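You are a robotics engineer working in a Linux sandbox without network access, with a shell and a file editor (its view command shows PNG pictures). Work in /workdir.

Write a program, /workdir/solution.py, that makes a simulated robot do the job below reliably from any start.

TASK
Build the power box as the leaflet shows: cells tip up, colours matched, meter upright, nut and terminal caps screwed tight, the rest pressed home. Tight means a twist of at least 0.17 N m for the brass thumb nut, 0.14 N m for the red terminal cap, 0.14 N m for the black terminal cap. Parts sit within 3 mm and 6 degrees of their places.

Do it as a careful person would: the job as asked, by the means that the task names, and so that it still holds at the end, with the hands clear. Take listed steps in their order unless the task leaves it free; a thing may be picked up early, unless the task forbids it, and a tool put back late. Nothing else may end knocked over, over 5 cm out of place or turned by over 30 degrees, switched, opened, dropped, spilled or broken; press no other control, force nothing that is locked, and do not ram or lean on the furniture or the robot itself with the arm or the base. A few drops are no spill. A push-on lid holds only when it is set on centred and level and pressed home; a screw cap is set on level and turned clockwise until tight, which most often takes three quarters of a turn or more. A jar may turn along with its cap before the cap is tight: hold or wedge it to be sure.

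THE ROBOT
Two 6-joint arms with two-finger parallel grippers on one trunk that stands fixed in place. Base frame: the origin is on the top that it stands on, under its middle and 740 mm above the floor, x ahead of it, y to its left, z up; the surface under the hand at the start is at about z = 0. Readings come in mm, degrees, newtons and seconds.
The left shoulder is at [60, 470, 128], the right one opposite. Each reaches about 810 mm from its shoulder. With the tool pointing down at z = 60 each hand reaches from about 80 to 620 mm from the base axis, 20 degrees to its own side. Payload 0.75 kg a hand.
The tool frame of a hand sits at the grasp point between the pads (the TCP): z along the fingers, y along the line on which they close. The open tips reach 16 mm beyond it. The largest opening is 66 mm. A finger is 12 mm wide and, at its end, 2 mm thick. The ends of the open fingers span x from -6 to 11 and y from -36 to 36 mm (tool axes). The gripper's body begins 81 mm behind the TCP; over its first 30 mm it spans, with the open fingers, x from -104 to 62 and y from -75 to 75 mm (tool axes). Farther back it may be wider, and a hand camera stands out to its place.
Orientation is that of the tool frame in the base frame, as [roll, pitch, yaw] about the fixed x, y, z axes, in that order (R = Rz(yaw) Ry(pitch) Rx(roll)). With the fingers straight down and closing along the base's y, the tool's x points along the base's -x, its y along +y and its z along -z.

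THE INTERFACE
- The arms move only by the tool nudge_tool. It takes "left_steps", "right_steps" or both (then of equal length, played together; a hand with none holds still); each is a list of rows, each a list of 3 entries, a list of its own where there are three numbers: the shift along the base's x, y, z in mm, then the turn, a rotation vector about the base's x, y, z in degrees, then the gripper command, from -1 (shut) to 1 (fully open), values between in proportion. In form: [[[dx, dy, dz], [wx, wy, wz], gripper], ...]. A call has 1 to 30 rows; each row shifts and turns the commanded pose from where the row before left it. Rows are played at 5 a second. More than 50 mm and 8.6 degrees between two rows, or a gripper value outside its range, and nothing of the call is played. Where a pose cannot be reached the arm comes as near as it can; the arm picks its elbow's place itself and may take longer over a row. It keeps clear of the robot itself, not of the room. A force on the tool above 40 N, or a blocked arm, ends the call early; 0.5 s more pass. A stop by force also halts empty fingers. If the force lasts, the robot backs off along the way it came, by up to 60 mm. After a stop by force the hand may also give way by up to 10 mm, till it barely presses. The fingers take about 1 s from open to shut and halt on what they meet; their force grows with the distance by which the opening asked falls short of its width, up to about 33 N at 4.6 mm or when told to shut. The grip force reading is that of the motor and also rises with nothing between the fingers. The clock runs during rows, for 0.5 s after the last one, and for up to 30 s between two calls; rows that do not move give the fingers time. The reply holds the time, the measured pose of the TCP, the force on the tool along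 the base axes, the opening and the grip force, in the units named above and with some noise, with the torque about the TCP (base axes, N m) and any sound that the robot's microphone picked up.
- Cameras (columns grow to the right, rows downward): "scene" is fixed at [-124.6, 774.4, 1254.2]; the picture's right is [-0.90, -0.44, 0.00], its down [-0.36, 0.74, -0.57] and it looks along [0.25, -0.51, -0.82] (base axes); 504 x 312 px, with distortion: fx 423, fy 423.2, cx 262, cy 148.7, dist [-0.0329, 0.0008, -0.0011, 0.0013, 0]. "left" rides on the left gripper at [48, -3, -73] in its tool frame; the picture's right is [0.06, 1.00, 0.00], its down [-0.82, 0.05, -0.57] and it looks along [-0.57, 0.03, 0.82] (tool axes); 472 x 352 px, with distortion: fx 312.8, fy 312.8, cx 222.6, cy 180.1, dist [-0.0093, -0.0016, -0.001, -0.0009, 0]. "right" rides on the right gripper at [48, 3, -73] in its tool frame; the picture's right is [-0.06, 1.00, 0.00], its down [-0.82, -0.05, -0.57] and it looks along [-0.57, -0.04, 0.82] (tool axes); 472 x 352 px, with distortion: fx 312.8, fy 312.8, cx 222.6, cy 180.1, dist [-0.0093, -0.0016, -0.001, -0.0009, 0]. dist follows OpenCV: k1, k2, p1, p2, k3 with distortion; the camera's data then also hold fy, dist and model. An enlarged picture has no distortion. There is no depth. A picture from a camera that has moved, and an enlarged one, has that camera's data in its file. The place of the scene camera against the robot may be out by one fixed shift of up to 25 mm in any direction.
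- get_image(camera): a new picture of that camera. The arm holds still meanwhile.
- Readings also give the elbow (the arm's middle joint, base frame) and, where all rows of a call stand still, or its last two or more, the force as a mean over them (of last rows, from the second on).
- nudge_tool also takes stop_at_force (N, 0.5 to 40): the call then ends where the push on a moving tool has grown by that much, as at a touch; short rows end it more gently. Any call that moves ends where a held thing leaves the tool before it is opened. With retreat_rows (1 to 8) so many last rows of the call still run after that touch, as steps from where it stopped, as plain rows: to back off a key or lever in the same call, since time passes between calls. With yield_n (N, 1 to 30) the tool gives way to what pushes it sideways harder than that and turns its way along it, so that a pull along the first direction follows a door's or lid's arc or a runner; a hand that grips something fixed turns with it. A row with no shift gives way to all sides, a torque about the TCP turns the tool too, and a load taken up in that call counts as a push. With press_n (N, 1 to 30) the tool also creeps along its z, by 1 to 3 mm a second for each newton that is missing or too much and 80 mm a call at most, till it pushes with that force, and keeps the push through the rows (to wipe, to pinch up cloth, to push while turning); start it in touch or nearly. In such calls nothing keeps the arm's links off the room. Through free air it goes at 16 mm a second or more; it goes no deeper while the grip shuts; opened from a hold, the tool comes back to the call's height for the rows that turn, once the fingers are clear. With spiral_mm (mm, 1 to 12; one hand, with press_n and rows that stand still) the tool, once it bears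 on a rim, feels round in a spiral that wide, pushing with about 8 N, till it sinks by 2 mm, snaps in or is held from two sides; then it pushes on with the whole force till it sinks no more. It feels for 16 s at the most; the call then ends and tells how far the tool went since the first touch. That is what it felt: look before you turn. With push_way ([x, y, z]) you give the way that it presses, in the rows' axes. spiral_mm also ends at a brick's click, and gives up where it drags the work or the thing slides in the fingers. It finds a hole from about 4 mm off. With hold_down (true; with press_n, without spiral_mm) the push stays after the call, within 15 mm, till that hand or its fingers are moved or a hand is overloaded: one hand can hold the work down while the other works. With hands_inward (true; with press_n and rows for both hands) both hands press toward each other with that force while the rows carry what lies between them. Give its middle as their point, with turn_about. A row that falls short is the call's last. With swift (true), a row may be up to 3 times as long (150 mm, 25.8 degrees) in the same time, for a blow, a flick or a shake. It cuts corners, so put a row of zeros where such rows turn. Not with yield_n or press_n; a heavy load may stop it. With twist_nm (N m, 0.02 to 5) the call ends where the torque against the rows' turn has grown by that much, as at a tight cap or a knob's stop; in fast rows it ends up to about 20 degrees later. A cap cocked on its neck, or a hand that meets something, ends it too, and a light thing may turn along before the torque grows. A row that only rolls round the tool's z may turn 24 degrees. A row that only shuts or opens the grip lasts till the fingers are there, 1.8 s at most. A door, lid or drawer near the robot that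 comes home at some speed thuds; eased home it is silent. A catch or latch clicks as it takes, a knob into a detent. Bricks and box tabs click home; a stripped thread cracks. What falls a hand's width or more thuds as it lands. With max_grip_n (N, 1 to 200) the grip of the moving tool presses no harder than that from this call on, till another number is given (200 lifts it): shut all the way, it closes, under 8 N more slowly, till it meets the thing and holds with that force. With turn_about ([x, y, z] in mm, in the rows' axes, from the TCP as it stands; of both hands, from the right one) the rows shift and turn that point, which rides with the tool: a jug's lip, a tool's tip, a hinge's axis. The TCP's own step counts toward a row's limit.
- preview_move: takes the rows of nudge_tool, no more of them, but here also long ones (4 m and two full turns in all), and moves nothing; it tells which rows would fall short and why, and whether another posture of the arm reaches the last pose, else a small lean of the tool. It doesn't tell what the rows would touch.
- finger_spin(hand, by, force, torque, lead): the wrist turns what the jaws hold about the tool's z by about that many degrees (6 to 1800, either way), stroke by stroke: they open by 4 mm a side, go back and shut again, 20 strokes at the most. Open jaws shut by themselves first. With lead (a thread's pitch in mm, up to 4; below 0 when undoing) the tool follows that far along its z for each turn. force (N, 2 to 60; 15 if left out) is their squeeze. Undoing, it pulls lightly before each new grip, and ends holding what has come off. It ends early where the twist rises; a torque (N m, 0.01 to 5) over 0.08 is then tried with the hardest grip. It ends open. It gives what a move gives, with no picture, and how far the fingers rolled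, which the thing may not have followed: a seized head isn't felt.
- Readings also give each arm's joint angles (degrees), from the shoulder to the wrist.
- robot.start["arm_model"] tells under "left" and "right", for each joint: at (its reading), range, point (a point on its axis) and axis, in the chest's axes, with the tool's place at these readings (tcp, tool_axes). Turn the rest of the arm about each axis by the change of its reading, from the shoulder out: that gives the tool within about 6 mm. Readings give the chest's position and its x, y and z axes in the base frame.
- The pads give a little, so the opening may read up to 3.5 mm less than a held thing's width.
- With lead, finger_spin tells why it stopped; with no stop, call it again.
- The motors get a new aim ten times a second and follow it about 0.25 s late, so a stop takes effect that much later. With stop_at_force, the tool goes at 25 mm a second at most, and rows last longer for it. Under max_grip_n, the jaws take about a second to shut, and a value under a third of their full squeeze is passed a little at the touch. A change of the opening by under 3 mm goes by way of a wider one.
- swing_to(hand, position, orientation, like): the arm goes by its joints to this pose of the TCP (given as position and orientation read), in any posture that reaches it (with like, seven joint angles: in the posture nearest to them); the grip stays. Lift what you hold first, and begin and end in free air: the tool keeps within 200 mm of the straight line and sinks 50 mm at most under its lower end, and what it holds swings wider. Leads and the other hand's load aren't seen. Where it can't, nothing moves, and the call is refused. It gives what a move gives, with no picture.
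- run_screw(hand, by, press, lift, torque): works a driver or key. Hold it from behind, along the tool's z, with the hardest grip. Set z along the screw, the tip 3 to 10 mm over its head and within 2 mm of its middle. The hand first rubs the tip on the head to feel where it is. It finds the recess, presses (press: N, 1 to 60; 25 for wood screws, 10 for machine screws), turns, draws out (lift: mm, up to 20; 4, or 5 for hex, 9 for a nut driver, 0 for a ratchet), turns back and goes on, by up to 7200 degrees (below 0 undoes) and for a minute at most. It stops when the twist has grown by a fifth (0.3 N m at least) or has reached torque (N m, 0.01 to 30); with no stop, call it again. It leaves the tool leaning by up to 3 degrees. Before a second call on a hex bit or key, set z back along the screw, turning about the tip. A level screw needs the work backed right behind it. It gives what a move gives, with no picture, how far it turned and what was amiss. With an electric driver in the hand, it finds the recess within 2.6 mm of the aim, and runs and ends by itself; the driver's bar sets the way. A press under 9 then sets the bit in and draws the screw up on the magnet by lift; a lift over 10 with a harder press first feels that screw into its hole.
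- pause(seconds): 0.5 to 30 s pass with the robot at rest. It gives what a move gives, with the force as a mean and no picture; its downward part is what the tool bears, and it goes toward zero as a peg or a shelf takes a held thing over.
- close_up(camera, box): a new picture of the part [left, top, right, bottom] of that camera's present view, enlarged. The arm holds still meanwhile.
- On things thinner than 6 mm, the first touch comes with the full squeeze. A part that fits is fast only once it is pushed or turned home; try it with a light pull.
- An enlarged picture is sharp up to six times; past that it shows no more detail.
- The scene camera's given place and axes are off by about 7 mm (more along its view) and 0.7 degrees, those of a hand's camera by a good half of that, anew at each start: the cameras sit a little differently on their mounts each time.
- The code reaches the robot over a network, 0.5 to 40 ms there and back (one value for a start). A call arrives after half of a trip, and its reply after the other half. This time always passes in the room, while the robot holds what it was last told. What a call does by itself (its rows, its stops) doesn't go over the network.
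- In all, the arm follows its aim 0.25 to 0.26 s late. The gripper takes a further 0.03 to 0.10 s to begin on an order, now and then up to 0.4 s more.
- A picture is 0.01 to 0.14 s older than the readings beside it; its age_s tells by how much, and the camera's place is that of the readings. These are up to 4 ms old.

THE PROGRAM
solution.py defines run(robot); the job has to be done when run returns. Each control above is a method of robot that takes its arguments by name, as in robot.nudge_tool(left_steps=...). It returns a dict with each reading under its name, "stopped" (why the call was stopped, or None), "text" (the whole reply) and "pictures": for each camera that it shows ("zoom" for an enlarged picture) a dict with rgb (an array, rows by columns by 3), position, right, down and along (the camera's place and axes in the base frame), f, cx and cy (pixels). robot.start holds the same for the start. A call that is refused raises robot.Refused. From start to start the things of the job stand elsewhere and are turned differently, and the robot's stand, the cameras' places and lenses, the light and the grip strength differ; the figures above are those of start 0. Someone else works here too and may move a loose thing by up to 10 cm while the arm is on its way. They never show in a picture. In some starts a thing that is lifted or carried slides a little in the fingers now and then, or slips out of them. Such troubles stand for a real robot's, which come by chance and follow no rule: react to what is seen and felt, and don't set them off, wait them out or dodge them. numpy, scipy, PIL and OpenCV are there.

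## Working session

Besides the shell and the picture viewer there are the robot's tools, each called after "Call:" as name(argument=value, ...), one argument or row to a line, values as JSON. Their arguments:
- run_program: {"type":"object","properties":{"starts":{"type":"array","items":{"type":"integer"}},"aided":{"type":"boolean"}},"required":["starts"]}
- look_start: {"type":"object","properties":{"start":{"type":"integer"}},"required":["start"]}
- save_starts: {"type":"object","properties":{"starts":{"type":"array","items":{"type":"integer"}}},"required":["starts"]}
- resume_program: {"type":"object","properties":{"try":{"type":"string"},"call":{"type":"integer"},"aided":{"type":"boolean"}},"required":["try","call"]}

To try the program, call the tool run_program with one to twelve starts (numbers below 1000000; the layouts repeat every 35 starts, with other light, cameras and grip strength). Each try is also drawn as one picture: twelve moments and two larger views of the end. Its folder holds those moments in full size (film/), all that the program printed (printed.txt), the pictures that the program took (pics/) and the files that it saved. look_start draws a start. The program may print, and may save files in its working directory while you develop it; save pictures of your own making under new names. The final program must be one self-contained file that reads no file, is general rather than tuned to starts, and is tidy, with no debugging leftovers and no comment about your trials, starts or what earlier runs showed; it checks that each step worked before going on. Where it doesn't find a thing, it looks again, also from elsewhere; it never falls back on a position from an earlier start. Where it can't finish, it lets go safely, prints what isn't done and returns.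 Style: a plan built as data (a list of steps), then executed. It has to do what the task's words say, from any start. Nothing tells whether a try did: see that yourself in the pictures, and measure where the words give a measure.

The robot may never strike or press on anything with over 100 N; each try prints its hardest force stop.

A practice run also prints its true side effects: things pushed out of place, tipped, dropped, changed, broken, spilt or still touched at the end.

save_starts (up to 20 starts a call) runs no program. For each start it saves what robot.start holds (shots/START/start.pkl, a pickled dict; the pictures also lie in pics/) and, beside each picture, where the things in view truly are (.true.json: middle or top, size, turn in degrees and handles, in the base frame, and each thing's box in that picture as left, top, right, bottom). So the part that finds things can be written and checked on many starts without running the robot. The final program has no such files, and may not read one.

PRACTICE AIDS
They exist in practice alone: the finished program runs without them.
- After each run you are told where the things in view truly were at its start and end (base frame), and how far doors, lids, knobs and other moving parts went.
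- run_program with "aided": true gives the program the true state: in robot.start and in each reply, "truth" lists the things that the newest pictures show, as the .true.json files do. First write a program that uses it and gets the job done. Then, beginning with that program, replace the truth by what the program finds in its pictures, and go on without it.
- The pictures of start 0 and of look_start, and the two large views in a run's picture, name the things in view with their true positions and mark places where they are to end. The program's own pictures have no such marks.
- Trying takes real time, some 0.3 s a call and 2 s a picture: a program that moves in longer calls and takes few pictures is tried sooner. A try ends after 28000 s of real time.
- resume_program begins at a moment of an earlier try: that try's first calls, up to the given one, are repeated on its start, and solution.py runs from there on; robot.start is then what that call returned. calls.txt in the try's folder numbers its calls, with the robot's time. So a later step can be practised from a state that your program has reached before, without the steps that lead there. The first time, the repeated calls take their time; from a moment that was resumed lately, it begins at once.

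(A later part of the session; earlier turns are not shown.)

```bash
cd /workdir && cat src/m_plan.py && cat build.sh && cat src/x_truth.py | head -150
```

```text
# ---------------------------------------------------------------- the plan

# Each part goes onto the base or the hood, at a place in that one's frame, by a guided way of some depth.
# It snaps home, or is screwed on by about so many turns up to a twist in N m, or just sits there.
Step = namedtuple("Step", "part onto place depth snaps turns twist", defaults=(False, 0, 0.0))

PLAN = [
    *[Step("cell", "base", (x, y, 20), 17.5) for x, y in CELL_PLACES],
    Step("plate", "base", (-51, 0, 85), 21),
    Step("nut", "base", (-51, 0, 93), 13, turns=6, twist=0.17),
    *[Step(f"{name} fuse", "base", (x, -27, 21), 11, snaps=True) for name, (x, _) in FUSE_PLACES.items()],
    *[Step("relay", "base", (x, 26, 22), 10, snaps=True) for x in (11, 44)],
    Step("charger", "base", (80, 0, 20), 12, snaps=True),
    Step("hood", "base", (0, 0, 12), 8, snaps=True),
    Step("knob", "hood", (36, 0, 104), 12, snaps=True),
    Step("outlet", "hood", (74, -28, 90), 14, snaps=True),
    Step("meter", "hood", (74, 28, 90), 14, snaps=True),
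    Step("red cap", "hood", (-70, -30, 107), 12, turns=4, twist=0.14),
    Step("black cap", "hood", (-70, 30, 107), 12, turns=4, twist=0.14),
]



def run(robot):
    builder, done = Builder(robot), 0
    try:
        builder.persist(builder.prepare)
        for step in PLAN:
            builder.carry_out(step)
            done += 1
        builder.persist(builder.finish)
        print("The power box is built.")
    except TROUBLES as trouble:
        print(f"Stopped: {trouble}. Not done: " + ", ".join([step.part for step in PLAN[done:]] + ["the last press on the hood"]))
    try:
        builder.persist(builder.stand_back)
    except TROUBLES as trouble:
        print(f"The hands could not be taken back: {trouble}.")
#!/bin/bash
# dev build: build.sh tail.py
cd /workdir; cat src/head.py src/x_debug.py src/[a-m]_*.py src/x_truth.py $1 > solution.py; python3 -m py_compile solution.py
NAMES={'power box base':'base','power box hood':'hood','battery cell':'cell','contact plate':'plate','brass thumb nut':'nut','finned charger':'charger','switch knob':'knob','charging outlet':'outlet','volt meter':'meter','red terminal cap':'red cap','black terminal cap':'black cap'}
def thing_from_truth(t):
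    k=KINDS.get(NAMES.get(t['name'],t['name']))
    if k is None: return None
    R=rz(t['yaw'])@ry(t['tilt']);return Thing(k,pose(R,np.array(t['centre'])-R@k.shape.middle-[0,0,.5*(k.shape.high[2]%2>.5)]))
def dev_leaflet():
    return np.array([(495+z*.4,y,z) for y in range(-230,260,14) for z in range(0,260,14)],float)
class Spy:
    """keeps the newest truth"""
    def __init__(s,robot): s.robot=robot;s.start=robot.start;s.Refused=robot.Refused;DBG['truth']=robot.start.get('truth',[]);DBG['all']={}
    def __getattr__(s,n):
        def f(**k):
            r=getattr(s.robot,n)(**k)
            if r.get('truth'):
                DBG['truth']=r['truth']
                for t in r['truth']: DBG['all'][t['name'],tuple(t['centre'])]=t
            return r
        return f
def TRUTH(arm,thing,carrier,place):
    arm and arm.look();T=[(thing_from_truth(t),t) for t in DBG['truth']]
    c=[x for x in T if x[0] and x[0].kind is carrier.kind];m=[x for x in T if x[0] and x[0].kind is thing.kind]
    if c and m:
        d=[(apply(inv(c[0][0].T),x[0].middle)-place-thing.shape.middle,x[1]) for x in m];d=min(d,key=lambda x:norm(x[0]))
        LOG('  TRUTH',thing.kind.name,d[0],'yaw',d[1]['yaw'],'tilt',d[1]['tilt'],d[1]['foot_top_z'],'carrier',c[0][1]['centre'],c[0][1]['yaw'])
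def WITNESS(site,arm,tag):
    o=[a for a in site.bench.arms if a is not arm][0];thing=arm.held or site.thing
    if DBG.get('witness'):
        DBG['tag']='w'+tag;v=o.look(apply(site.frame,thing.shape.middle*.5),280 if thing.shape is HOOD else 170);DBG['tag']=None
        FIT(v,site.carrier.kind,site.carrier.T);FIT(v,thing.kind,arm.tool@arm.hold if arm.held else thing.T);LOG('  witness',tag,v.number)
    TRUTH(None,thing,site.carrier,site.step.place)
def dev_run(robot,run=None,call=None,upto=99,skip=0,hook=None,spare=550):
    import resource
    try: return dev_run2(robot,run,call,upto,skip,hook,spare)
    except Capped: print('capped')
    finally: LOG('USAGE',resource.getrusage(0).ru_maxrss//1000,'MB',time.process_time())
def dev_run2(robot,run,call,upto,skip,hook,spare):
    if run: B,first=dev_resume(robot,run,call)
    else: B=Builder(Spy(robot));B.prepare();first=skip
    c0=DBG['calls'];DBG['cap']=c0+spare
    if hook: hook(B)
    for i,step in list(enumerate(PLAN))[first:upto]:
        CHECKPOINT(B,i);LOG('=====',i,step.part);DBG['cap']=min(DBG['calls']+450,c0+spare+60*(i-first+1))
        try: B.carry_out(step)
        except Failed as e:
            LOG('GAVE UP',e);print('gave up',step.part,e);return B
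        except Exception:
            import traceback;LOG('CRASH',traceback.format_exc());print('crash',step.part,traceback.format_exc()[-300:])
            try: B.recover(None)
            except Exception: return B
            if step.part in('hood','plate'): return B
    CHECKPOINT(B,99);DBG['cap']+=100
    if upto>20: B.persist(B.finish)
    B.persist(B.stand_back);LOG('END',B.heard,B.unheard)
    return B
def CHECKPOINT(B,i):
    T=B.bench.things;ix=lambda t:None if t is None else T.index(t);arrays=lambda o:{k:v for k,v in vars(o).items() if isinstance(v,np.ndarray)}
    d=dict(step=i,calls=DBG['calls'],things=[{**{k:v for k,v in vars(t).items() if k not in('shape',)},'kind':t.kind.name,'carrier':ix(t.carrier)} for t in T],
        arms=[{**{k:v for k,v in vars(a).items() if k not in('robot','lens','reply','heard')},'held':ix(a.held)} for a in B.arms],bench=arrays(B.bench),scout=arrays(B.scout),heard=list(B.heard),unheard=B.unheard,
        sites=[(PLAN.index(s.step),ix(s.thing),B.arms.index(s.fitter),s.grasp) for s in B.sites])
    with open('states.pkl','ab') as f: pickle.dump(d,f)
def each(path):
    try:
        f=open(path,'rb')
        while True: yield pickle.load(f)
    except (EOFError,FileNotFoundError): return
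def dev_resume(robot,run,call):
    robot=Spy(robot);st=dict(robot.start)
    if 'left_position' not in st: st=robot.pause(seconds=.5);DBG['calls']+=1
    st['pictures']={h:robot.get_image(camera=h)['pictures'][h] for h in HANDS};robot.start=st;DBG['calls']+=2+call
    B=Builder(robot)
    d=[d for d in each(f'/workdir/runs/{run}/states.pkl') if d['calls']<=call][-1]
    T=B.bench.things=[Thing(KINDS[t['kind']],t['own']) for t in d['things']];get=lambda i:None if i is None else T[i]
    for t,s in zip(T,d['things']): vars(t).update(s,kind=t.kind,carrier=get(s['carrier']))
    for a,s in zip(B.arms,d['arms']): vars(a).update(s,held=get(s['held']));a.note(st)
    vars(B.bench).update(d['bench']);vars(B.scout).update(d['scout'])
    B.heard[:]=d['heard'];B.unheard=d['unheard']
    for i,t,a,g in d['sites']:
        s=Site(B.handler,PLAN[i]);s.thing,s.arm,s.fitter,s.grasp=T[t],B.arms[a],B.arms[a],g;B.sites.append(s)
    return B,d['step']
def TELL(arm,*names):
    arm.look();LOG('  TELL',[(t['name'][-6:],t['centre'],t['yaw'],t['tilt'],t['foot_top_z']) for t in DBG['truth'] if any(n in t['name'] for n in names)])
```

```bash
cd /workdir && cat src/head.py src/a_geom.py src/b_shape.py src/c_jaws.py src/c_parts.py
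```

```text
import copy
import functools
import itertools
import math
import re
from collections import Counter, namedtuple

import cv2
import numpy as np
from scipy import ndimage
from scipy.optimize import least_squares
from scipy.spatial import cKDTree
from scipy.spatial.transform import Rotation

# ---------------------------------------------------------------- geometry (mm, degrees)

EX, EY, EZ = np.eye(3)


def rx(a):
    c, s = math.cos(math.radians(a)), math.sin(math.radians(a))
    return np.array([[1, 0, 0], [0, c, -s], [0, s, c]])


def ry(a):
    c, s = math.cos(math.radians(a)), math.sin(math.radians(a))
    return np.array([[c, 0, s], [0, 1, 0], [-s, 0, c]])


def rz(a):
    c, s = math.cos(math.radians(a)), math.sin(math.radians(a))
    return np.array([[c, -s, 0], [s, c, 0], [0, 0, 1]])


def rot(vector):
    return cv2.Rodrigues(np.radians(np.asarray(vector, float)))[0]


def rotvec(R):
    return Rotation.from_matrix(R[:3, :3]).as_rotvec(degrees=True)


def pose(R=None, p=(0, 0, 0)):
    T = np.eye(4)
    if R is not None:
        T[:3, :3] = R
    T[:3, 3] = p
    return T


def nudge(change):
    """The pose given by a shift and a rotation vector."""
    return pose(rot(change[3:]), change[:3])


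def shift(x=0.0, y=0.0, z=0.0):
    return pose(p=(x, y, z))


def inv(T):
    return pose(T[:3, :3].T, -T[:3, :3].T @ T[:3, 3])


def apply(T, points):
    return np.asarray(points, float) @ T[:3, :3].T + T[:3, 3]


def norm(v):
    return np.sqrt(np.sum(np.square(v), axis=-1))


def unit(v):
    v = np.asarray(v, float)
    return v / (norm(v)[..., None] + 1e-12)


def wrap(a, period=360.0):
    return (a + period / 2) % period - period / 2


def heading(v):
    return math.degrees(math.atan2(v[1], v[0]))


def angle(a, b):
    return math.degrees(math.acos(np.clip(unit(a) @ unit(b), -1, 1)))


def swing(a, b):
    """The smallest rotation that takes direction a to direction b."""
    return rot(unit(np.cross(a, b)) * angle(a, b))


def about(R, point):
    """The motion that turns everything by R about a point."""
    return pose(R, point - R @ point)


def blend(A, B, t):
    return pose(rot(t * rotvec(B[:3, :3] @ A[:3, :3].T)) @ A[:3, :3], (1 - t) * A[:3, 3] + t * B[:3, 3])


def gap(A, B):
    """Shift and turn that lead from pose A to pose B."""
    return B[:3, 3] - A[:3, 3], rotvec(B[:3, :3] @ A[:3, :3].T)


# ---------------------------------------------------------------- arm kinematics

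HANDS = ("left", "right")
SENSE = {"left": np.array([-1, 1, 1, -1, 1, -1]), "right": np.ones(6)}
SHOULDER = {"left": np.array([60.0, 470.0, 127.8]), "right": np.array([60.0, -470.0, 127.8])}
UPPER_ARM, ELBOW_BEND, FOREARM, HAND_LENGTH = 305.7, 11.27, 300.0, 199.4
JOINT_LOW = np.array([-135, -45, 32, -150, 14, -168.0])
JOINT_HIGH = np.array([135, 64, 166, 150, 121, 168.0])
DOWN = ry(180)
HAND_BALLS = np.array([(0, 32, -12, 16), (0, -32, -12, 16), (0, 24, -69, 42), (0, -24, -69, 42), (-102, 0, -138, 27),
                       (0, 0, -180, 61)])
TRUNK_POSTS = np.array([(65, 470, 32, 118), (65, -470, 32, 118), (-24, 0, 83, 59), (-54, 0, 600, 21)])


def links(hand, q):
    """Elbow, wrist and tool pose at the given joint angles."""
    R = rz(q[0])
    elbow = SHOULDER[hand] + R @ ry(q[1] + ELBOW_BEND)[:, 2] * UPPER_ARM
    R = R @ ry(q[1] + q[2])
    wrist = elbow + R[:, 2] * FOREARM
    R = R @ rz(q[3]) @ ry(q[4]) @ rz(q[5])
    return elbow, wrist, pose(R, wrist + R[:, 2] * HAND_LENGTH)


def fk(hand, q):
    return links(hand, q)[2]


def ik(hand, T):
    """Joint angles for one tool pose or an array of them; out of reach, the elbow comes out straight."""
    w = T[..., :3, 3] - HAND_LENGTH * T[..., :3, 2] - SHOULDER[hand]
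    reach = norm(w)
    inner = np.arccos(np.clip((UPPER_ARM ** 2 + reach ** 2 - FOREARM ** 2) / (2 * UPPER_ARM * reach), -1, 1))
    bend = np.arccos(np.clip((reach ** 2 - UPPER_ARM ** 2 - FOREARM ** 2) / (2 * UPPER_ARM * FOREARM), -1, 1))
    waist, upper = np.arctan2(w[..., 1], w[..., 0]), np.arccos(w[..., 2] / reach) - inner
    c, s, cf, sf = (f(a)[..., None] for a in (waist, upper + bend) for f in (np.cos, np.sin))
    out, y = c * T[..., 0, :3] + s * T[..., 1, :3], c * T[..., 1, :3] - s * T[..., 0, :3]
    x, z = cf * out - sf * T[..., 2, :3], sf * out + cf * T[..., 2, :3]
    wrist = np.arctan2(y[..., 2], x[..., 2]), np.arccos(np.clip(z[..., 2], -1, 1)), np.arctan2(z[..., 1], -z[..., 0])
    return np.degrees(np.stack([waist, upper, bend, *wrist], -1)) + [0, -ELBOW_BEND, ELBOW_BEND, 0, 0, 0]


def trunk_room(tools):
    """How far tool poses keep from what the robot guards as its own body."""
    balls = HAND_BALLS[:, :3] @ tools[..., :3, :3].swapaxes(-1, -2) + tools[..., None, :3, 3]
    ways = np.maximum(balls[..., None, :] - TRUNK_POSTS[:, :3], [-np.inf, -np.inf, 0])
    return (norm(ways) - HAND_BALLS[:, 3:] - TRUNK_POSTS[:, 3]).min((-1, -2))


# ---------------------------------------------------------------- shapes made of upright prisms

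Prism = namedtuple("Prism", "round x y a b z0 z1 colour bevel holes")


def box(x, y, length, width, z0=0, z1=0, colour=None, bevel=0.0, holes=()):
    return Prism(False, x, y, length / 2, width / 2, z0, z1, colour, bevel, holes)


def disc(x, y, diameter, z0=0, z1=0, colour=None, bevel=0.0, holes=()):
    return Prism(True, x, y, diameter / 2, diameter / 2, z0, z1, colour, bevel, holes)


class Shape:
    """A solid that can be hit by rays, measured against points and asked for its edges."""

    def __init__(self, *prisms):
        self.prisms = prisms
        self.owners = [i for i, p in enumerate(prisms) for _ in p.holes]
        outlines = list(prisms) + [h for p in prisms for h in p.holes]
        self.round = np.array([p.round for p in outlines])
        self.plan = np.array([(p.x, p.y, p.a, p.b) for p in outlines], float)
        self.heights = np.array([(p.z0, p.z1) for p in prisms], float)
        self.colours = np.array([p.colour or (np.nan,) * 3 for p in prisms], float)
        self.low = np.min([(p.x - p.a, p.y - p.b, p.z0) for p in prisms], axis=0)
        self.high = np.max([(p.x + p.a, p.y + p.b, p.z1) for p in prisms], axis=0)
        self.middle, self.radius = (self.low + self.high) / 2, norm(self.high - self.low) / 2
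        self.corners = np.array(list(itertools.product(*zip(self.low, self.high))))
        self.samples = {}

    def placed(self, x, y, z):
        """Its prisms at another place, without their holes."""
        return [p._replace(x=p.x + x, y=p.y + y, z0=p.z0 + z, z1=p.z1 + z, holes=()) for p in self.prisms]

    def cast(self, eye, rays):
        """For each ray the depth of its first hit, the prism hit, and whether on a flat end."""
        rays = np.where(np.abs(rays) < 1e-9, 1e-9, rays).T
        enter = np.empty((len(self.plan), rays.shape[1]))
        leave = np.empty_like(enter)
        x, y, a, b = (self.plan[~self.round] - [eye[0], eye[1], 0, 0]).T[:, :, None]
        tx, ty, wx, wy = x / rays[0], y / rays[1], a / np.abs(rays[0]), b / np.abs(rays[1])
        enter[~self.round], leave[~self.round] = np.maximum(tx - wx, ty - wy), np.minimum(tx + wx, ty + wy)
        x, y, a, b = (self.plan[self.round] - [eye[0], eye[1], 0, 0]).T[:, :, None]
        flat = rays[0] ** 2 + rays[1] ** 2
        t = (x * rays[0] + y * rays[1]) / flat
        w = t * t - (x * x + y * y - a * a) / flat
        w = np.where(w > 0, np.sqrt(np.abs(w)), -1.0)
        enter[self.round], leave[self.round] = t - w, t + w
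        n = len(self.prisms)
        tz = (self.heights.mean(1) - eye[2])[:, None] / rays[2]
        wz = np.diff(self.heights) / 2 / np.abs(rays[2])
        near, far = np.maximum(enter[:n], tz - wz), np.minimum(leave[:n], tz + wz)
        for hole, i in enumerate(self.owners, n):
            near[i] = np.where((enter[hole] <= near[i]) & (near[i] < leave[hole]), leave[hole], near[i])
        near[(near > far) | (near < 0)] = np.inf
        hit, each = near.argmin(0), np.arange(rays.shape[1])
        return near[hit, each], hit, near[hit, each] == (tz - wz)[hit, each]

    def distance(self, points):
        """Distance of each point from the solid, holes ignored; below 0 inside."""
        n = len(self.prisms)
        x, y, a, b = self.plan[:n].T[:, :, None]
        dx, dy = np.abs(points[:, 0] - x), np.abs(points[:, 1] - y)
        square = np.hypot(np.maximum(dx - a, 0), np.maximum(dy - b, 0)) + np.minimum(np.maximum(dx - a, dy - b), 0)
        side = np.where(self.round[:n, None], np.hypot(dx, dy) - a, square)
        up = np.abs(points[:, 2] - self.heights.mean(1)[:, None]) - np.diff(self.heights) / 2
        return (np.hypot(np.maximum(side, 0), np.maximum(up, 0)) + np.minimum(np.maximum(side, up), 0)).min(0)

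    def cloud(self):
        """Points on the tops and walls, close enough together to keep a finger out."""
        points = []
        for p in (p for p in self.prisms if p.z1 - p.z0 > 0.5):
            step = 5.0 if max(p.a, p.b) < 45 else 9.0
            xs, ys = (np.linspace(-half, half, int(2 * half / step) + 2) for half in (p.a, p.b))
            top = np.array(list(itertools.product(xs, ys)))
            rim = top[(np.abs(top) > [p.a - 0.01, p.b - 0.01]).any(1)]
            if p.round:
                rim = np.array([rz(a)[:2, 0] for a in np.linspace(0, 360, int(p.a) + 5, endpoint=False)]) * p.a
                top = np.vstack([rim, top[norm(top) < p.a - 2]])
            layers = [(top, p.z1)] + [(rim, z) for z in np.arange(p.z1 - 2 * step, p.z0 - 0.1, -2 * step)]
            points += [np.column_stack([flat + [p.x, p.y], np.full(len(flat), z)]) for flat, z in layers]
        return np.concatenate(points)

    def creases(self, spacing):
        """Points on all rims and corners: place, direction, the two face normals and the bevel."""
        if spacing not in self.samples:
            rows = []

            def line(start, way, length, n1, n2, bevel):
                count = max(2, int(length / spacing + 0.37))
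                rows.extend([*(start + way * length * (i + 1) / (count + 1)), *way, *n1, *n2, bevel]
                            for i in range(count))

            for p in self.prisms:
                ends = [(p.z1, EZ)] + ([(p.z0, -EZ)] if p.z1 - p.z0 > 1.5 else [])
                for o, out in [(p, 1)] + [(h, -1) for h in p.holes]:
                    c = np.array([o.x, o.y, 0.0])
                    if o.round:
                        count = max(10, int(2 * math.pi * o.a / spacing + 0.37))
                        for (z, up), i in itertools.product(ends, range(count)):
                            n, t, _ = rz(360 * i / count).T
                            rows.append([*(c + n * o.a + EZ * z), *t, *(n * out), *up, o.bevel])
                        continue
                    for n, t, a, b in ((EX, EY, o.a, o.b), (EY, -EX, o.b, o.a), (-EX, -EY, o.a, o.b), (-EY, EX, o.b, o.a)):
                        for z, up in ends:
                            line(c + n * a - t * b + EZ * z, t, 2 * b, n * out, up, o.bevel)
                        if p.z1 - p.z0 > 4:
                            line(c + n * a + t * b + EZ * p.z0, EZ, p.z1 - p.z0, n * out, t * out, o.bevel)
            self.samples[spacing] = np.array(rows)
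        return self.samples[spacing]

    def edges(self, eye, spacing):
        """Edge points as seen from the eye: place just outside, place on the bevel, direction."""
        rows = self.creases(spacing)
        sharp, way, n1, n2, bevel = rows[:, :3], rows[:, 3:6], rows[:, 6:9], rows[:, 9:12], rows[:, 12:]
        front1, front2 = np.sum((eye - sharp) * n1, 1) > 0, np.sum((eye - sharp) * n2, 1) > 0
        out = unit(np.cross(way, eye - sharp))
        out *= np.sign(np.sum(out * (n1 + n2), 1))[:, None]
        out = np.where((front1 & front2)[:, None], unit(n1 + n2), out)
        seen = front1 | front2
        found = [((sharp + 0.02 * (n1 + n2))[seen], (sharp + bevel * (out - n1 - n2))[seen], way[seen])]
        for p in self.prisms:
            away = math.hypot(eye[0] - p.x, eye[1] - p.y)
            if p.round and p.z1 - p.z0 > 3 and away > p.a * 1.05:
                count = max(2, int((p.z1 - p.z0) / spacing + 0.37))
                axis = np.array([p.x, p.y, 0]) + np.linspace(p.z0, p.z1, count + 2)[1:-1, None] * EZ
                for side in (1, -1):
                    turn = heading(eye - axis[0]) + side * math.degrees(math.acos(p.a / away))
                    out = rz(turn)[:, 0]
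                    found.append((axis + out * (p.a + 0.02), axis + out * p.a, np.tile(EZ, (count, 1))))
        return [np.concatenate(column) for column in zip(*found)]


# ---------------------------------------------------------------- the gripper, in its tool frame

WIDEST, TIP = 66.0, 16.0
PAD = np.array([2.5, 0, 11])    # where the fingers press
SIGHT = unit(PAD - [48, 0, -73])  # the way from the camera to there


class Jaws:
    """The two fingers at some opening, as their own camera sees them."""

    middle, radius = np.zeros(3), 50.0

    def __init__(self, opening):
        pad = opening / 2 - 0.1
        self.front, self.back, self.outer = np.array([[8.5, pad, TIP], [-1.5, pad, TIP], [8.5, pad + 1.6, TIP]])
        self.outer_way, self.back_way = np.array([0.189, 0.472, -1]), np.array([-0.363, 0.101, -1])

    def rims(self):
        """Points on the fingers' outline, its direction there and the step of tone across it."""
        points, ways = [], []
        for a, b, count in ((self.outer + 30 * self.outer_way, self.outer, 30), (self.outer, self.front, 2),
                            (self.front, self.back, 14), (self.back, self.back + 45 * self.back_way, 30)):
            line, way = np.linspace(a, b, count + 2)[1:-1], np.tile(unit(b - a), (count, 1))
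            points += [line, line * [1, -1, 1]]
            ways += [way, way * [-1, 1, -1]]
        points = np.concatenate(points)
        return points, np.concatenate(ways), np.tile([1.0, 0.2, 0.3], (len(points), 1))

    def hulls(self):
        """The corners of each finger."""
        corners = np.array([(x, y, TIP - depth) for depth in (0, 62)
                            for x, y in itertools.product(*zip((self.outer + depth * self.outer_way)[:2],
                                                               (self.back + depth * self.back_way)[:2]))])
        return corners, corners * [1, -1, 1]


def gripper_distance(points, opening):
    """Roughly how far points of the tool frame are from the gripper; below 0 inside."""
    def most(*values):
        return functools.reduce(np.maximum, values)

    x, y, back = points[..., 0], np.abs(points[..., 1]), TIP - points[..., 2]
    out = y - opening / 2
    finger = most(-back, back - 90, x - 9 - 0.19 * back, np.minimum(-6 - x, -2 - 0.37 * back - x) * 0.95,
                  np.abs(x) - 25, -out, (out - 2.2 - 0.48 * back) * 0.9, out - 29)
    rail = most(84 - back, back - 130, np.abs(x) - 22, y - 78)
    bracket = most(95 - back, back - 165, -106 - x, x, y - 30)
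    camera = most(86 - back, back - 125, -x, x - 64, y - 25)
    wrist = most(97 - back, back - 255, np.abs(x) - 42, y - 48)
    return -most(-finger, -rail, -bracket, -camera, -wrist)


BODY_CORNERS = np.array([(x, y * side, z) for side in (-1, 1) for x, y, z in (
    (-106, 30, -79), (-106, 30, -149), (64, 25, -70), (64, 25, -109), (22, 78, -68), (-22, 78, -68),
    (42, 48, -239), (-42, 48, -239))], float)
TIP_CORNERS = np.array([(-2.5, 0, TIP), (8.5, 0, TIP)])


# ---------------------------------------------------------------- the kit (origin of each part: middle of its underside)

WOOD, CARD, WHITE, GREY, BLACK = (165, 132, 92), (175, 165, 130), (220, 215, 200), (150, 147, 140), (38, 37, 35)
RED, BLUE, YELLOW, GREEN, OLIVE = (175, 42, 36), (45, 88, 175), (200, 165, 32), (40, 130, 75), (74, 85, 50)
ORANGE, COPPER, BRASS, SMOKE = (210, 108, 42), (130, 68, 32), (130, 98, 20), (105, 98, 78)

THREAD_PITCH = 1.0
CELL_PLACES = [(x, y) for x in (-51, -77, -25) for y in (27, -27)]
FUSE_PLACES = {"red": (6, RED), "blue": (27, BLUE), "yellow": (48, YELLOW)}

BASE = Shape(
    box(0, 0, 210, 122, 0, 12, BLACK, 1.5), box(0, 0, 192, 102, 12, 20, GREY, 1.5),
    *[disc(x, y, 25.3, 20, 37.5, BLACK, 0, [disc(x, y, 19.2)]) for x, y in CELL_PLACES],
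    *[disc(x, 0, 6, 20, top, None, 1) for x, top in ((-81, 97), (-51, 106), (-21, 97))],
    *[box(x, -27, 12, 33, 20, 32, colour, 0, [box(x, -27, 4, 25)]) for x, colour in FUSE_PLACES.values()],
    *[box(x, 26, 25, 25, 20, 32, BLACK, 0, [box(x, 26, 17, 17)]) for x in (11, 44)],
    box(80, 0, 13, 59, 20, 32, BLACK, 0, [box(80, 0, 5, 51)]))
HOOD = Shape(
    box(0, 0, 200, 110, 0, 100, SMOKE, 0, [box(0, 0, 194, 104)]),
    box(0, 0, 200, 110, 100, 104, OLIVE, 0, [disc(74, y, 29.3) for y in (-28, 28)]),
    disc(36, 0, 6, 104, 116, None, 0.8), disc(-70, -30, 22, 104, 107, RED, 0.3), disc(-70, 30, 22, 104, 107, BLACK, 0.3),
    *[disc(-70, y, 6, 107, 119, BRASS, 1) for y in (-30, 30)],
    box(0, 0, 12, 80, 123, 136, BLACK, 2), *[box(0, y, 10, 10, 104, 123, BLACK, 1) for y in (-35, 35)])
LID = Shape(*HOOD.prisms[1:])
TRAY = Shape(
    box(0, 0, 194, 184, 0, 5, CARD),
    *[disc(x, y, 25.3, 5, 22.5, GREY, 0, [disc(x, y, 20)]) for x in (-23, -73) for y in (-20, 25, 70)],
    *[box(56, y, 33, 12.5, 5, 17, GREY, 0, [box(56, y, 25, 4)]) for y in (-4.5, 32.5, 69.5)],
    box(48.5, -64, 59, 13.5, 5, 17, GREY, 0, [box(48.5, -64, 51, 5)]))
CELL = Shape(disc(0, 0, 18, 0, 54, GREEN), disc(0, 0, 18, 54, 63, WHITE), disc(0, 0, 18, 63, 64, GREEN, 0.8),
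             disc(0, 0, 8.6, 64, 65, None))
PLATE = Shape(box(0, 0, 80, 60, 0, 8, ORANGE, 0.3, [disc(x, 0, 7.4) for x in (-30, 0, 30)]),
              *[box(0, y, 68.5, 8.2, 8, 8.1, COPPER) for y in (-22, 22)])
NUT = Shape(disc(0, 0, 25, 5, 15, BRASS, 0.5, [disc(0, 0, 7)]), disc(0, 0, 14, 0, 5, BRASS, 0, [disc(0, 0, 7)]))
WIDER_NUT = Shape(disc(0, 0, 29.6, 5, 16, BRASS, 0, [disc(0, 0, 8.8)]), disc(0, 0, 16, 0, 5, BRASS))
RELAY = Shape(box(0, 0, 25, 25, 10, 36, BLACK, 1.6), box(0, 0, 16, 16, 0, 10, None, 0.5),
              box(0, 0, 16.8, 16.8, 36, 36.1, WHITE, 0, [box(0, 0, 14.2, 14.2)]))
CHARGER = Shape(box(0, 0, 10.6, 66.2, 11.5, 55, GREY, 0.6), box(0, 0, 3.8, 50, 0, 11.5, GREEN, 0.3),
                *[box(0, 6.27 * i, 16, 1.8, 13, 55, GREY) for i in range(-5, 6)])
KNOB = Shape(disc(0, 0, 22.25, 0.8, 16.75, ORANGE, 0.3), *[disc(0, 0, 19, z, z + 0.1, ORANGE) for z in (18.25, 0)])
METER = Shape(disc(0, 0, 36, 13.5, 26, WHITE, 1.2), disc(0, 0, 28, 0, 13.5, None, 0.5),
              disc(0, 0, 31.8, 26, 26.1, BLACK, 0, [box(0, 8.5, 40, 30)]))
DIAL = Shape(*METER.prisms, *[disc(*rz(-17)[:2, 1] * r - [0, 6.5], 1.2, 26, 26.2, RED) for r in range(17)],
             *[disc(*rz(a)[:2, 1] * r - [0, 6.5], 1.0, 26, 26.1, BLACK) for a in range(-48, 49, 12) for r in (15, 16, 17)])
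OUTLET = Shape(disc(0, 0, 36, 13.5, 26, BLUE, 1.2), disc(0, 0, 28, 0, 13.5, None, 0.5),
               *[box(0, y, 14.6, 5.9, 26, 26.1, WHITE) for y in (-4.7, 4.7)],
               *[box(0, y, 12.6, 3.8, 26.1, 26.2, BLACK) for y in (-4.7, 4.7)])


def fuse_shape(colour):
    return Shape(box(0, 0, 9, 29, 12, 33, colour, 1), box(0, 0, 3, 24, 0, 12, None))


def cap_shape(colour):
    return Shape(disc(0, 0, 24.9, 1.7, 18.3, colour, 0.3), *[disc(0, 0, 20.8, z, z + 0.1, colour) for z in (20.2, 0)])
```

```bash
cd /workdir && cat src/e_arm.py src/g_kinds.py
```

```text
# ---------------------------------------------------------------- one arm with its gripper and camera

ROW_SHIFT, ROW_TURN = 46.0, 8.2
PARKED = np.array([0.0, -12, 95, -15, 90, 90])           # the left arm out of the way, its camera facing the work
LAG = np.array([0.14, 0.22, 0.37, 0.17, 0.17, 0.17])     # a moving joint without load stops this short of its aim
STICK = np.array([0.18, 0.15, 0.2, 0.22, 0.3, 0.27])     # a joint at rest needs its aim this much farther away
SCATTER = np.array([0.1, 0.12, 0.14, 0.12, 0.15, 0.17])  # and lands this far from where it should
STIFFNESS = np.array([43, 200, 227, 78, 37, 10.4])       # N m for each radian that a joint is off its aim


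class Failed(Exception):
    """A step did not work this time."""


class Amiss(Failed):
    """A part has been seen to sit badly."""


class Lost(Failed):
    """A thing is no longer where it was known to be."""

    def __init__(self, thing, how):
        super().__init__(f"the {thing.kind.name} {how}")
        self.thing = thing


TROUBLES = (Failed, ArithmeticError, LookupError, ValueError, cv2.error)  # the others come of pictures that make no sense


class Arm:
    """Poses are true ones: errors holds what corrects the joint readings, the tool and the camera's mount."""

    def __init__(self, robot, hand, heard):
        self.robot, self.hand, self.side = robot, hand, 1 if hand == "left" else -1
        self.errors, self.gains, self.grip = np.zeros(18), np.ones(3), WIDEST
        self.held, self.hold, self.bite, self.heard = None, None, 0.0, heard
        self.home, self.parked, self.wall = PARKED * [self.side, 1, 1, self.side, 1, self.side], False, 100.0
        self.note(robot.start)
        self.aim, self.axis = self.q.copy(), self.order(self.q)[:3, 2]
        self.lens = View(robot.start["pictures"][hand])
        self.given_mount, self.bias = inv(fk(hand, self.q)) @ self.lens.read, np.eye(4)
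        self.lens.reading, self.lens.opening = self.q, WIDEST
        self.adopt(self.lens)

    def note(self, reply):
        reading = {key[len(self.hand) + 1:]: value for key, value in reply.items() if key.startswith(self.hand + "_")}
        self.reply, self.opening = reply, reading["opening"]
        self.force, self.torque = np.array(reading["force"]), np.array(reading["torque"])
        self.stopped = reply.get("stopped") or "out of reach" * ("hand out of reach" in reply.get("text", ""))
        R = Rotation.from_euler("xyz", reading["orientation"], degrees=True).as_matrix()
        self.q = self.refined(np.delete(reading["joint angles"], 2) * SENSE[self.hand], pose(R, reading["position"]))

    def refined(self, q, read_tool):
        """The joint angles behind a reading of the tool's pose, which is finer than their own."""
        finer = ik(self.hand, read_tool)
        return finer if np.abs(finer - q).max() < 6 else q

    def tool_at(self, q, errors=None):
        errors = self.errors if errors is None else errors
        return fk(self.hand, q + errors[:6]) @ nudge(errors[6:12])

    def mount(self, errors=None):
        return nudge((self.errors if errors is None else errors)[12:]) @ self.given_mount

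    def joints_for(self, T):
        return ik(self.hand, T @ inv(nudge(self.errors[6:12]))) - self.errors[:6]

    def outward(self, point):
        """The axis about which the tool leans away from the shoulder."""
        return np.cross(unit((point - SHOULDER[self.hand]) * [1, 1, 0]), EZ)

    def leeway(self, q):
        """Degrees that are left to the nearest end of a joint's range, or till the upper arm backs into a wall."""
        backing = self.side * UPPER_ARM * np.sin(np.radians(q[..., :2])).prod(-1)
        return np.minimum(np.minimum(q - JOINT_LOW, JOINT_HIGH - q).min(-1), (self.wall - backing - 46) / 4)

    @property
    def tool(self):
        return self.tool_at(self.q)

    @property
    def load(self):
        """Shape and pose in the tool frame of what the hand holds."""
        return self.held and (self.held.shape, self.hold)

    @property
    def command(self):
        return float(np.clip(self.grip / WIDEST * 2 - 1, -1, 1))

    def sag(self, q):
        """How far the arm's weight turns each joint from what it is told."""
        elbow, wrist, tool = links(self.hand, q)
        elbow, wrist, hand = (np.array([elbow, wrist, wrist + 80 * tool[:3, 2]]) - SHOULDER[self.hand]) @ rz(q[0])[:, 0]
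        return np.array([0, (4 * hand + 3 * elbow + wrist) / 2550, (hand - elbow) / 800, 0, (hand - wrist) / 800, 0])

    def lag(self, q):
        """How far short of its aim friction stops each joint; at the shoulder it grows with the load."""
        return LAG + 0.55 * self.sag(q) * np.eye(6)[1]

    def bearing(self):
        """The force with which the tool bears down, after a move downward."""
        lever = links(self.hand, self.q)[1] - SHOULDER[self.hand]
        return -(np.cross(lever, self.force) + self.torque) @ rz(self.q[0])[:, 1] / norm(lever[:2]) - 3.2

    def order(self, aim):
        """The pose to ask for so that the joints aim at these angles."""
        return fk(self.hand, aim - self.sag(aim))

    def ask(self, control, **arguments):
        """Calls the robot and notes what its microphone picked up."""
        try:
            reply = getattr(self.robot, control)(**arguments)
        except self.robot.Refused as refusal:
            raise Failed(f"the robot refused a call: {refusal}") from refusal
        for line in reply["text"].splitlines():
            self.heard += re.findall("snap|pop|thud|crack", line) if line.startswith("heard: ") else []
        return reply

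    def call(self, control, **arguments):
        self.note(self.ask(control, **arguments))
        if self.stopped:
            self.aim = self.q + self.sag(self.q) * bool(self.reply["stopped"])
            self.axis = self.order(self.aim)[:3, 2]
        TRACE(self, control, arguments)  #DBG
        if self.held and (self.opening < self.bite - 5 or "left the tool" in self.stopped):
            self.held.T = self.tool @ self.hold
            thing, self.held = self.held, None
            raise Lost(thing, "slipped out of the fingers")

    def send(self, aims=(), rest=0, **limits):
        """Plays joint aims as rows and tells whether they all ran."""
        rows, command = [], self.command
        for aim in aims:
            step, turn = gap(self.order(self.aim), self.order(aim))
            count = int(max(norm(step) / 49.5, norm(turn) / 8.5)) + 1
            rows += [[(step / count).tolist(), (turn / count).tolist(), command]] * count
            self.aim, self.axis = np.array(aim), rot(turn) @ self.axis
        rows += [[[0, 0, 0], [0, 0, 0], command]] * rest
        for first in range(0, len(rows), 30):
            self.call("nudge_tool", **{self.hand + "_steps": rows[first:first + 30]}, **limits)
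            if self.stopped:
                return False
        return True

    def anchor(self, before):
        """After a move in free air, the joints' friction tells where their aims must lie."""
        went, lag, lead = self.q - before, self.lag(self.q), self.aim - self.q
        likely = np.where(np.abs(went) > 0.2, lag * np.sign(went), np.clip(lead, -lag - STICK, lag + STICK))
        self.aim = self.q + likely + 0.65 * np.clip(lead - likely, -1.2, 1.2)
        self.axis = unit(6 * self.axis + self.order(self.aim)[:3, 2])

    def timetable(self, stations, pace=1.0):
        """One joint aim for each row on the way through the stations, easing off and in."""
        dense = np.vstack([self.q] + [np.linspace(a, b, int(np.abs(b - a).max() / 3) + 2)[1:]
                                      for a, b in zip([self.q, *stations], stations)])
        tools = [fk(self.hand, q) for q in dense]
        rows = np.cumsum([0] + [max(norm(step) / ROW_SHIFT, norm(turn) / ROW_TURN, 1e-6) / pace
                                for step, turn in map(gap, tools, tools[1:])])
        count = int(rows[-1] + 2.05) if rows[-1] > 0.4 else 1
        speeds = np.minimum.reduce([np.ones(count), 0.6 + np.arange(count), 0.35 + 0.65 * np.arange(count)[::-1]])
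        marks = np.cumsum(speeds) / speeds.sum() * rows[-1]
        return np.column_stack([np.interp(marks, rows, column) for column in dense.T])

    def follow(self, stations, pace=1.0, rest=0):
        """Goes through joint positions in free air."""
        aims = self.timetable(stations, pace)
        before = aims[-3].copy() if len(aims) > 2 else self.q
        aims += [self.lag(q) for q in aims] * np.clip(np.diff(aims, axis=0, prepend=[self.q]) / 0.15, -1, 1)
        if not self.send(aims, rest):
            raise Failed(f"the {self.hand} arm was stopped: {self.stopped}")
        self.anchor(before)

    def line(self, T, start=None):
        """Joint positions along the straight way to a tool pose."""
        start = self.tool if start is None else start
        count = int(norm(T[:3, 3] - start[:3, 3]) / 15) + 1
        return [self.joints_for(blend(start, T, (i + 1) / count)) for i in range(count)]

    def miss(self, q, T, point):
        """Shift and turn from the tool at q to the pose T, for a point of the tool; and their slopes by joint."""
        here = self.tool_at(q)
        slopes = [change_between(here, self.tool_at(q + 0.01 * way), point) * 100 for way in np.eye(6)]
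        return change_between(here, T, point), np.column_stack(slopes)

    def settle(self, T, across=0.8, up=1.5, turn=1.2, point=(0, 0, 0), sinking=False, tries=8):
        """Servos onto a pose, each time with the joints that promise most. Sinking leaves height to the shoulder."""
        allowed = np.array([across, across, up, turn, turn, turn])
        joints = (0, 2, 3, 4, 5) if sinking else range(6)
        for _ in range(tries):
            miss, slopes = self.miss(self.q, T, point)
            if sinking:
                along = slopes[:, 1] / slopes[2, 1]
                miss, slopes = miss - along * miss[2], slopes - np.outer(along * [1, 1, 0, 1, 1, 1], slopes[2])
            LOG("   settle", miss)  #DBG
            miss, slopes = miss / allowed, slopes / allowed[:, None]
            if norm(miss[:2]) < 1 and np.abs(miss).max() < 1:
                return True
            choices = []
            for some in (list(c) for count in range(1, 7) for c in itertools.combinations(joints, count)):
                step = np.zeros(6)
                step[some] = np.linalg.lstsq(slopes[:, some], miss, rcond=None)[0]
                step = np.sign(step) * np.clip(np.abs(step), STICK, 6)
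                choices.append((norm(miss - slopes @ step) ** 2 + np.sum((slopes * SCATTER)[:, some] ** 2), step))
            step, before = min(choices, key=lambda choice: choice[0])[1], self.q
            ahead = np.maximum(np.abs(step) + self.lag(before), (self.aim - before) * np.sign(step) + 0.1)
            if not self.send([before + np.sign(step) * ahead]):
                raise Failed(f"the {self.hand} arm was stopped: {self.stopped}")
            self.anchor(before)
        return False

    def strain(self, q, force, point):
        """How far the aims must lie beyond q for a point of the tool to exert a force."""
        slopes = self.miss(q, np.eye(4), point)[1][:3]
        strain = np.degrees(np.degrees(force @ slopes) / 1000 / STIFFNESS)
        return strain + np.clip(strain, -self.lag(q), self.lag(q))

    def push(self, force, point, T=None, rows=2):
        """Presses down with a point of the tool, where it is or on the way to a pose."""
        q = self.q if T is None else self.joints_for(T)
        return self.send(np.linspace(self.aim, q + self.strain(q, -EZ * force, point), rows + 1)[1:])

    def roll(self, degrees, pace=23.0, **limits):
        """Turns the last joint alone, clockwise as the hand looks, and tells whether it got all the way."""
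        count = int(abs(degrees) / pace) + 1
        self.aim = self.aim + np.eye(6)[5] * degrees
        row = [[0, 0, 0], (self.axis * degrees / count).tolist(), self.command]
        self.call("nudge_tool", **{self.hand + "_steps": [row] * count}, **limits)
        return not self.stopped

    def sink(self, distance):
        """Lowers the tool by the shoulder alone, so that no other joint breaks loose; tells whether it met nothing."""
        level, rate = self.tool[2, 3] - distance, self.miss(self.q, self.tool, np.zeros(3))[1][2, 1]
        for extra in (0, 1, 3):
            way = np.eye(6)[1] * ((self.lag(self.q)[1] - extra / rate) * np.sign(distance) - distance / rate)
            self.send(np.linspace(self.q, self.q + way, int(abs(distance) / 5) + 3)[1:])
            left = self.tool[2, 3] - level
            LOG("   sink", distance, "left", left, "bearing", self.bearing())  #DBG
            if left * np.sign(distance) < 1.2 or self.bearing() > 3.5:
                return left < 1.2
            distance = left
        return False

    def release(self, slack):
        self.held = None
        self.open(min(self.opening + 1 + slack, WIDEST))

    def open(self, width):
        self.grip = width
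        self.send(rest=1)

    def look(self, point=None, span=None):
        """A picture of the whole view, or of span mm around a point."""
        size = self.lens.size
        half, centre = size / 2, size / 2
        if point is not None:
            self.lens.camera = self.tool @ self.mount()
            half = half * np.clip(span * self.lens.scale(point) / size[1], 1 / 6, 1)
            centre = np.clip(self.lens.project(point), half, size - half)
        frame = np.round(np.concatenate([centre - half, centre + half])).astype(int).tolist()
        view = View(self.ask("close_up", camera=self.hand, box=frame)["pictures"]["zoom"])
        view.arm, view.reading, view.opening = self, self.q, self.opening
        self.q = self.adopt(view).q
        KEEP(self, view)  #DBG
        return view

    def adopt(self, view):
        """Gives one of this arm's pictures its joint angles, its true camera pose and its finger mask."""
        view.q = self.refined(view.reading, self.bias @ view.read @ inv(self.given_mount))
        view.camera, view.hidden = self.mount(), np.zeros_like(view.hidden)
        for hull in Jaws(view.opening).hulls():
            outline = cv2.convexHull(np.round(view.project(hull)).astype(np.int32))
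            cv2.fillConvexPoly(view.hidden, outline, 1)
            cv2.polylines(view.hidden, [outline], True, 1, int(5 + view.f / 150))
        view.camera = self.tool_at(view.q) @ self.mount()
        return view

    def gazes(self, point, distances, slants):
        """Joint positions, high over the table, at which the camera looks at a point; and the camera's poses."""
        mount, tools = self.mount(), []
        for turn, slant, roll in itertools.product(range(-75, 76, 25), slants, range(-90, 91, 45)):
            R = rz(heading(point - SHOULDER[self.hand]) + turn) @ ry(35 - slant) @ DOWN
            R = rot(R @ mount[:3, 2] * roll) @ R
            tools += [pose(R, point - R @ (mount[:3, 2] * distance + mount[:3, 3])) for distance in distances]
        tools = np.array(tools)
        q = self.joints_for(tools)
        x, y, z = np.moveaxis(tools[:, :3, :3] @ np.vstack([BODY_CORNERS, TIP_CORNERS]).T + tools[:, :3, 3:], 1, 0)
        free = (z > np.where(x > 430, 290, 190)) & (np.hypot(x, y) > 120) & (np.abs(y) < 540) & (x > 0) & (x < 540)
        safe = free.all(1) & (self.leeway(q) > 3) & (trunk_room(tools) > 25) & (q[:, 1] > -18) & (tools[:, 2, 2] < -0.5)
        return q[safe], tools[safe] @ mount


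# ---------------------------------------------------------------- how the parts can be held and laid down

Grip = namedtuple("Grip", "axis width point cost")
Grasps = namedtuple("Grasps", "poses widths costs")

ROUND = 15
UPRIGHT, OVERTURNED, ON_FACE, ON_BACK, ON_LEFT, ON_RIGHT = np.eye(3), ry(180), ry(90), ry(-90), rx(90), rx(-90)


class Kind:
    """A sort of part. Patches of the colours in marks give it away, and it looks the same after a turn by period.
    It may be found upright or as in falls, also raised to its perches. A dial is its shape with the marks on its face."""

    def __init__(self, name, shape, marks, period=360, grips=(), falls=(), perches=(), dial=None):
        self.name, self.shape, self.marks, self.period, self.grips = name, shape, marks, period, grips
        self.rests, self.perches = [UPRIGHT, *falls], perches
        self.stands = [R for R in self.rests if R is not OVERTURNED and not (R is UPRIGHT and shape is CHARGER)]
        self.round, self.dial = shape.prisms[0].round, dial

    def resting(self, R, x, y, floor=0.0):
        """The pose with the part's middle over a place and its lowest point on the floor."""
        middle = R @ self.shape.middle
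        return pose(R, (x - middle[0], y - middle[1], floor - (self.shape.corners @ R[2]).min()))

    def grasps(self):
        """Tool poses in the part's frame, in families whose members differ by the part's symmetry."""
        poses, widths, costs = [], [], []
        for grip in self.grips:
            first = -EZ if abs(grip.axis[2]) < 0.5 else EX
            turns = range(0, self.period, 15) if self.round else (0,)
            sides = (1,) if self.round or (self.period < 360 and abs(grip.axis[2]) < 0.5) else (1, -1)
            for turn, side, lean, (bite, extra) in itertools.product(turns, sides, (-4, 4, *range(0, 360, 9)),
                                                                     ((5, 0), (2, 3), (-0.5, 7))):
                y, z = grip.axis * side, rot(grip.axis * lean) @ first
                poses.append(pose(rz(turn)) @ pose(np.column_stack([np.cross(y, z), y, z]), grip.point) @ shift(-PAD[0], 0, bite - TIP))
                widths.append(grip.width)
                costs.append(grip.cost + extra)
        spins = np.array([pose(rz(a)) for a in range(0, 360, self.period)])
        return Grasps(spins @ np.array(poses)[:, None], np.array(widths), np.array(costs))


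def across(axis, width, *heights, cost=0.0):
    """Grips on the part's axis at some heights, the best first."""
    return [Grip(axis, width, EZ * z, cost + rank) for rank, z in enumerate(heights)]


NEUTRAL = (BLACK, WHITE)
KINDS = {kind.name: kind for kind in (
    Kind("base", BASE, []),
    Kind("tray", TRAY, [(CARD,)]),
    Kind("hood", HOOD, [(OLIVE,)], 360, across(EX, 12, 127)),
    Kind("cell", CELL, [(GREEN, OLIVE)], ROUND, across(EY, 18, 51, 56, 60), falls=[ON_FACE]),
    Kind("plate", PLATE, [(ORANGE,)], 180, across(EY, 60, 6.5), perches=[10]),
    Kind("nut", NUT, [(YELLOW,)], ROUND, across(EY, 25, 10.5), falls=[ON_FACE, OVERTURNED]),
    Kind("wider nut", WIDER_NUT, [(YELLOW,)], ROUND),
    *[Kind(f"{name} fuse", fuse_shape(colour), [(colour,)], 180,
           across(EX, 9, 23, 27) + across(EY, 29, 23, 27, cost=1) + across(EZ, 33, 16.5, cost=5),
           falls=[ON_FACE, ON_LEFT, OVERTURNED]) for name, (_, colour) in FUSE_PLACES.items()],
    Kind("relay", RELAY, [NEUTRAL, (BLACK,)], 90, across(EY, 25, 24, 29), falls=[ON_FACE, OVERTURNED]),
    Kind("charger", CHARGER, [(GREEN, OLIVE), NEUTRAL], 180,
         [Grip(EX, 16, np.array([0, y, 42]), abs(y) / 10) for y in (0, -14, 14)]
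         + [Grip(EZ, 55, np.array([0, y, 27.5]), abs(y) / 10) for y in (0, -14, 14)],
         falls=[ON_FACE, ON_LEFT, OVERTURNED]),
    Kind("knob", KNOB, [(ORANGE,)], ROUND, across(EY, 22, 10.5), falls=[ON_FACE]),
    Kind("outlet", OUTLET, [(BLUE,)], 180, across(EY, 36, 21), falls=[ON_FACE, OVERTURNED], dial=OUTLET),
    Kind("meter", METER, [NEUTRAL], 360, across(EY, 36, 21), falls=[ON_FACE, OVERTURNED], dial=DIAL),
    Kind("red cap", cap_shape(RED), [(RED,)], ROUND, across(EY, 24, 10), falls=[ON_FACE]),
    Kind("black cap", cap_shape(BLACK), [NEUTRAL, (BLACK,)], ROUND, across(EY, 24, 10), falls=[ON_FACE]))}


class Thing:
    """One part. Once it is built in, its pose is relative to what carries it. Plain means that its pose is beyond doubt."""

    def __init__(self, kind, T, score=1.0):
        self.kind, self.shape, self.own, self.carrier, self.score, self.plain = kind, kind.shape, T, None, score, False

    @property
    def T(self):
        return self.own if self.carrier is None else self.carrier.T @ self.own

    @T.setter
    def T(self, T):
        if self.carrier is None:
            self.own = T
        else:
            self.carrier.T = T @ inv(self.own)

    @property
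    def middle(self):
        return apply(self.T, self.shape.middle)
```

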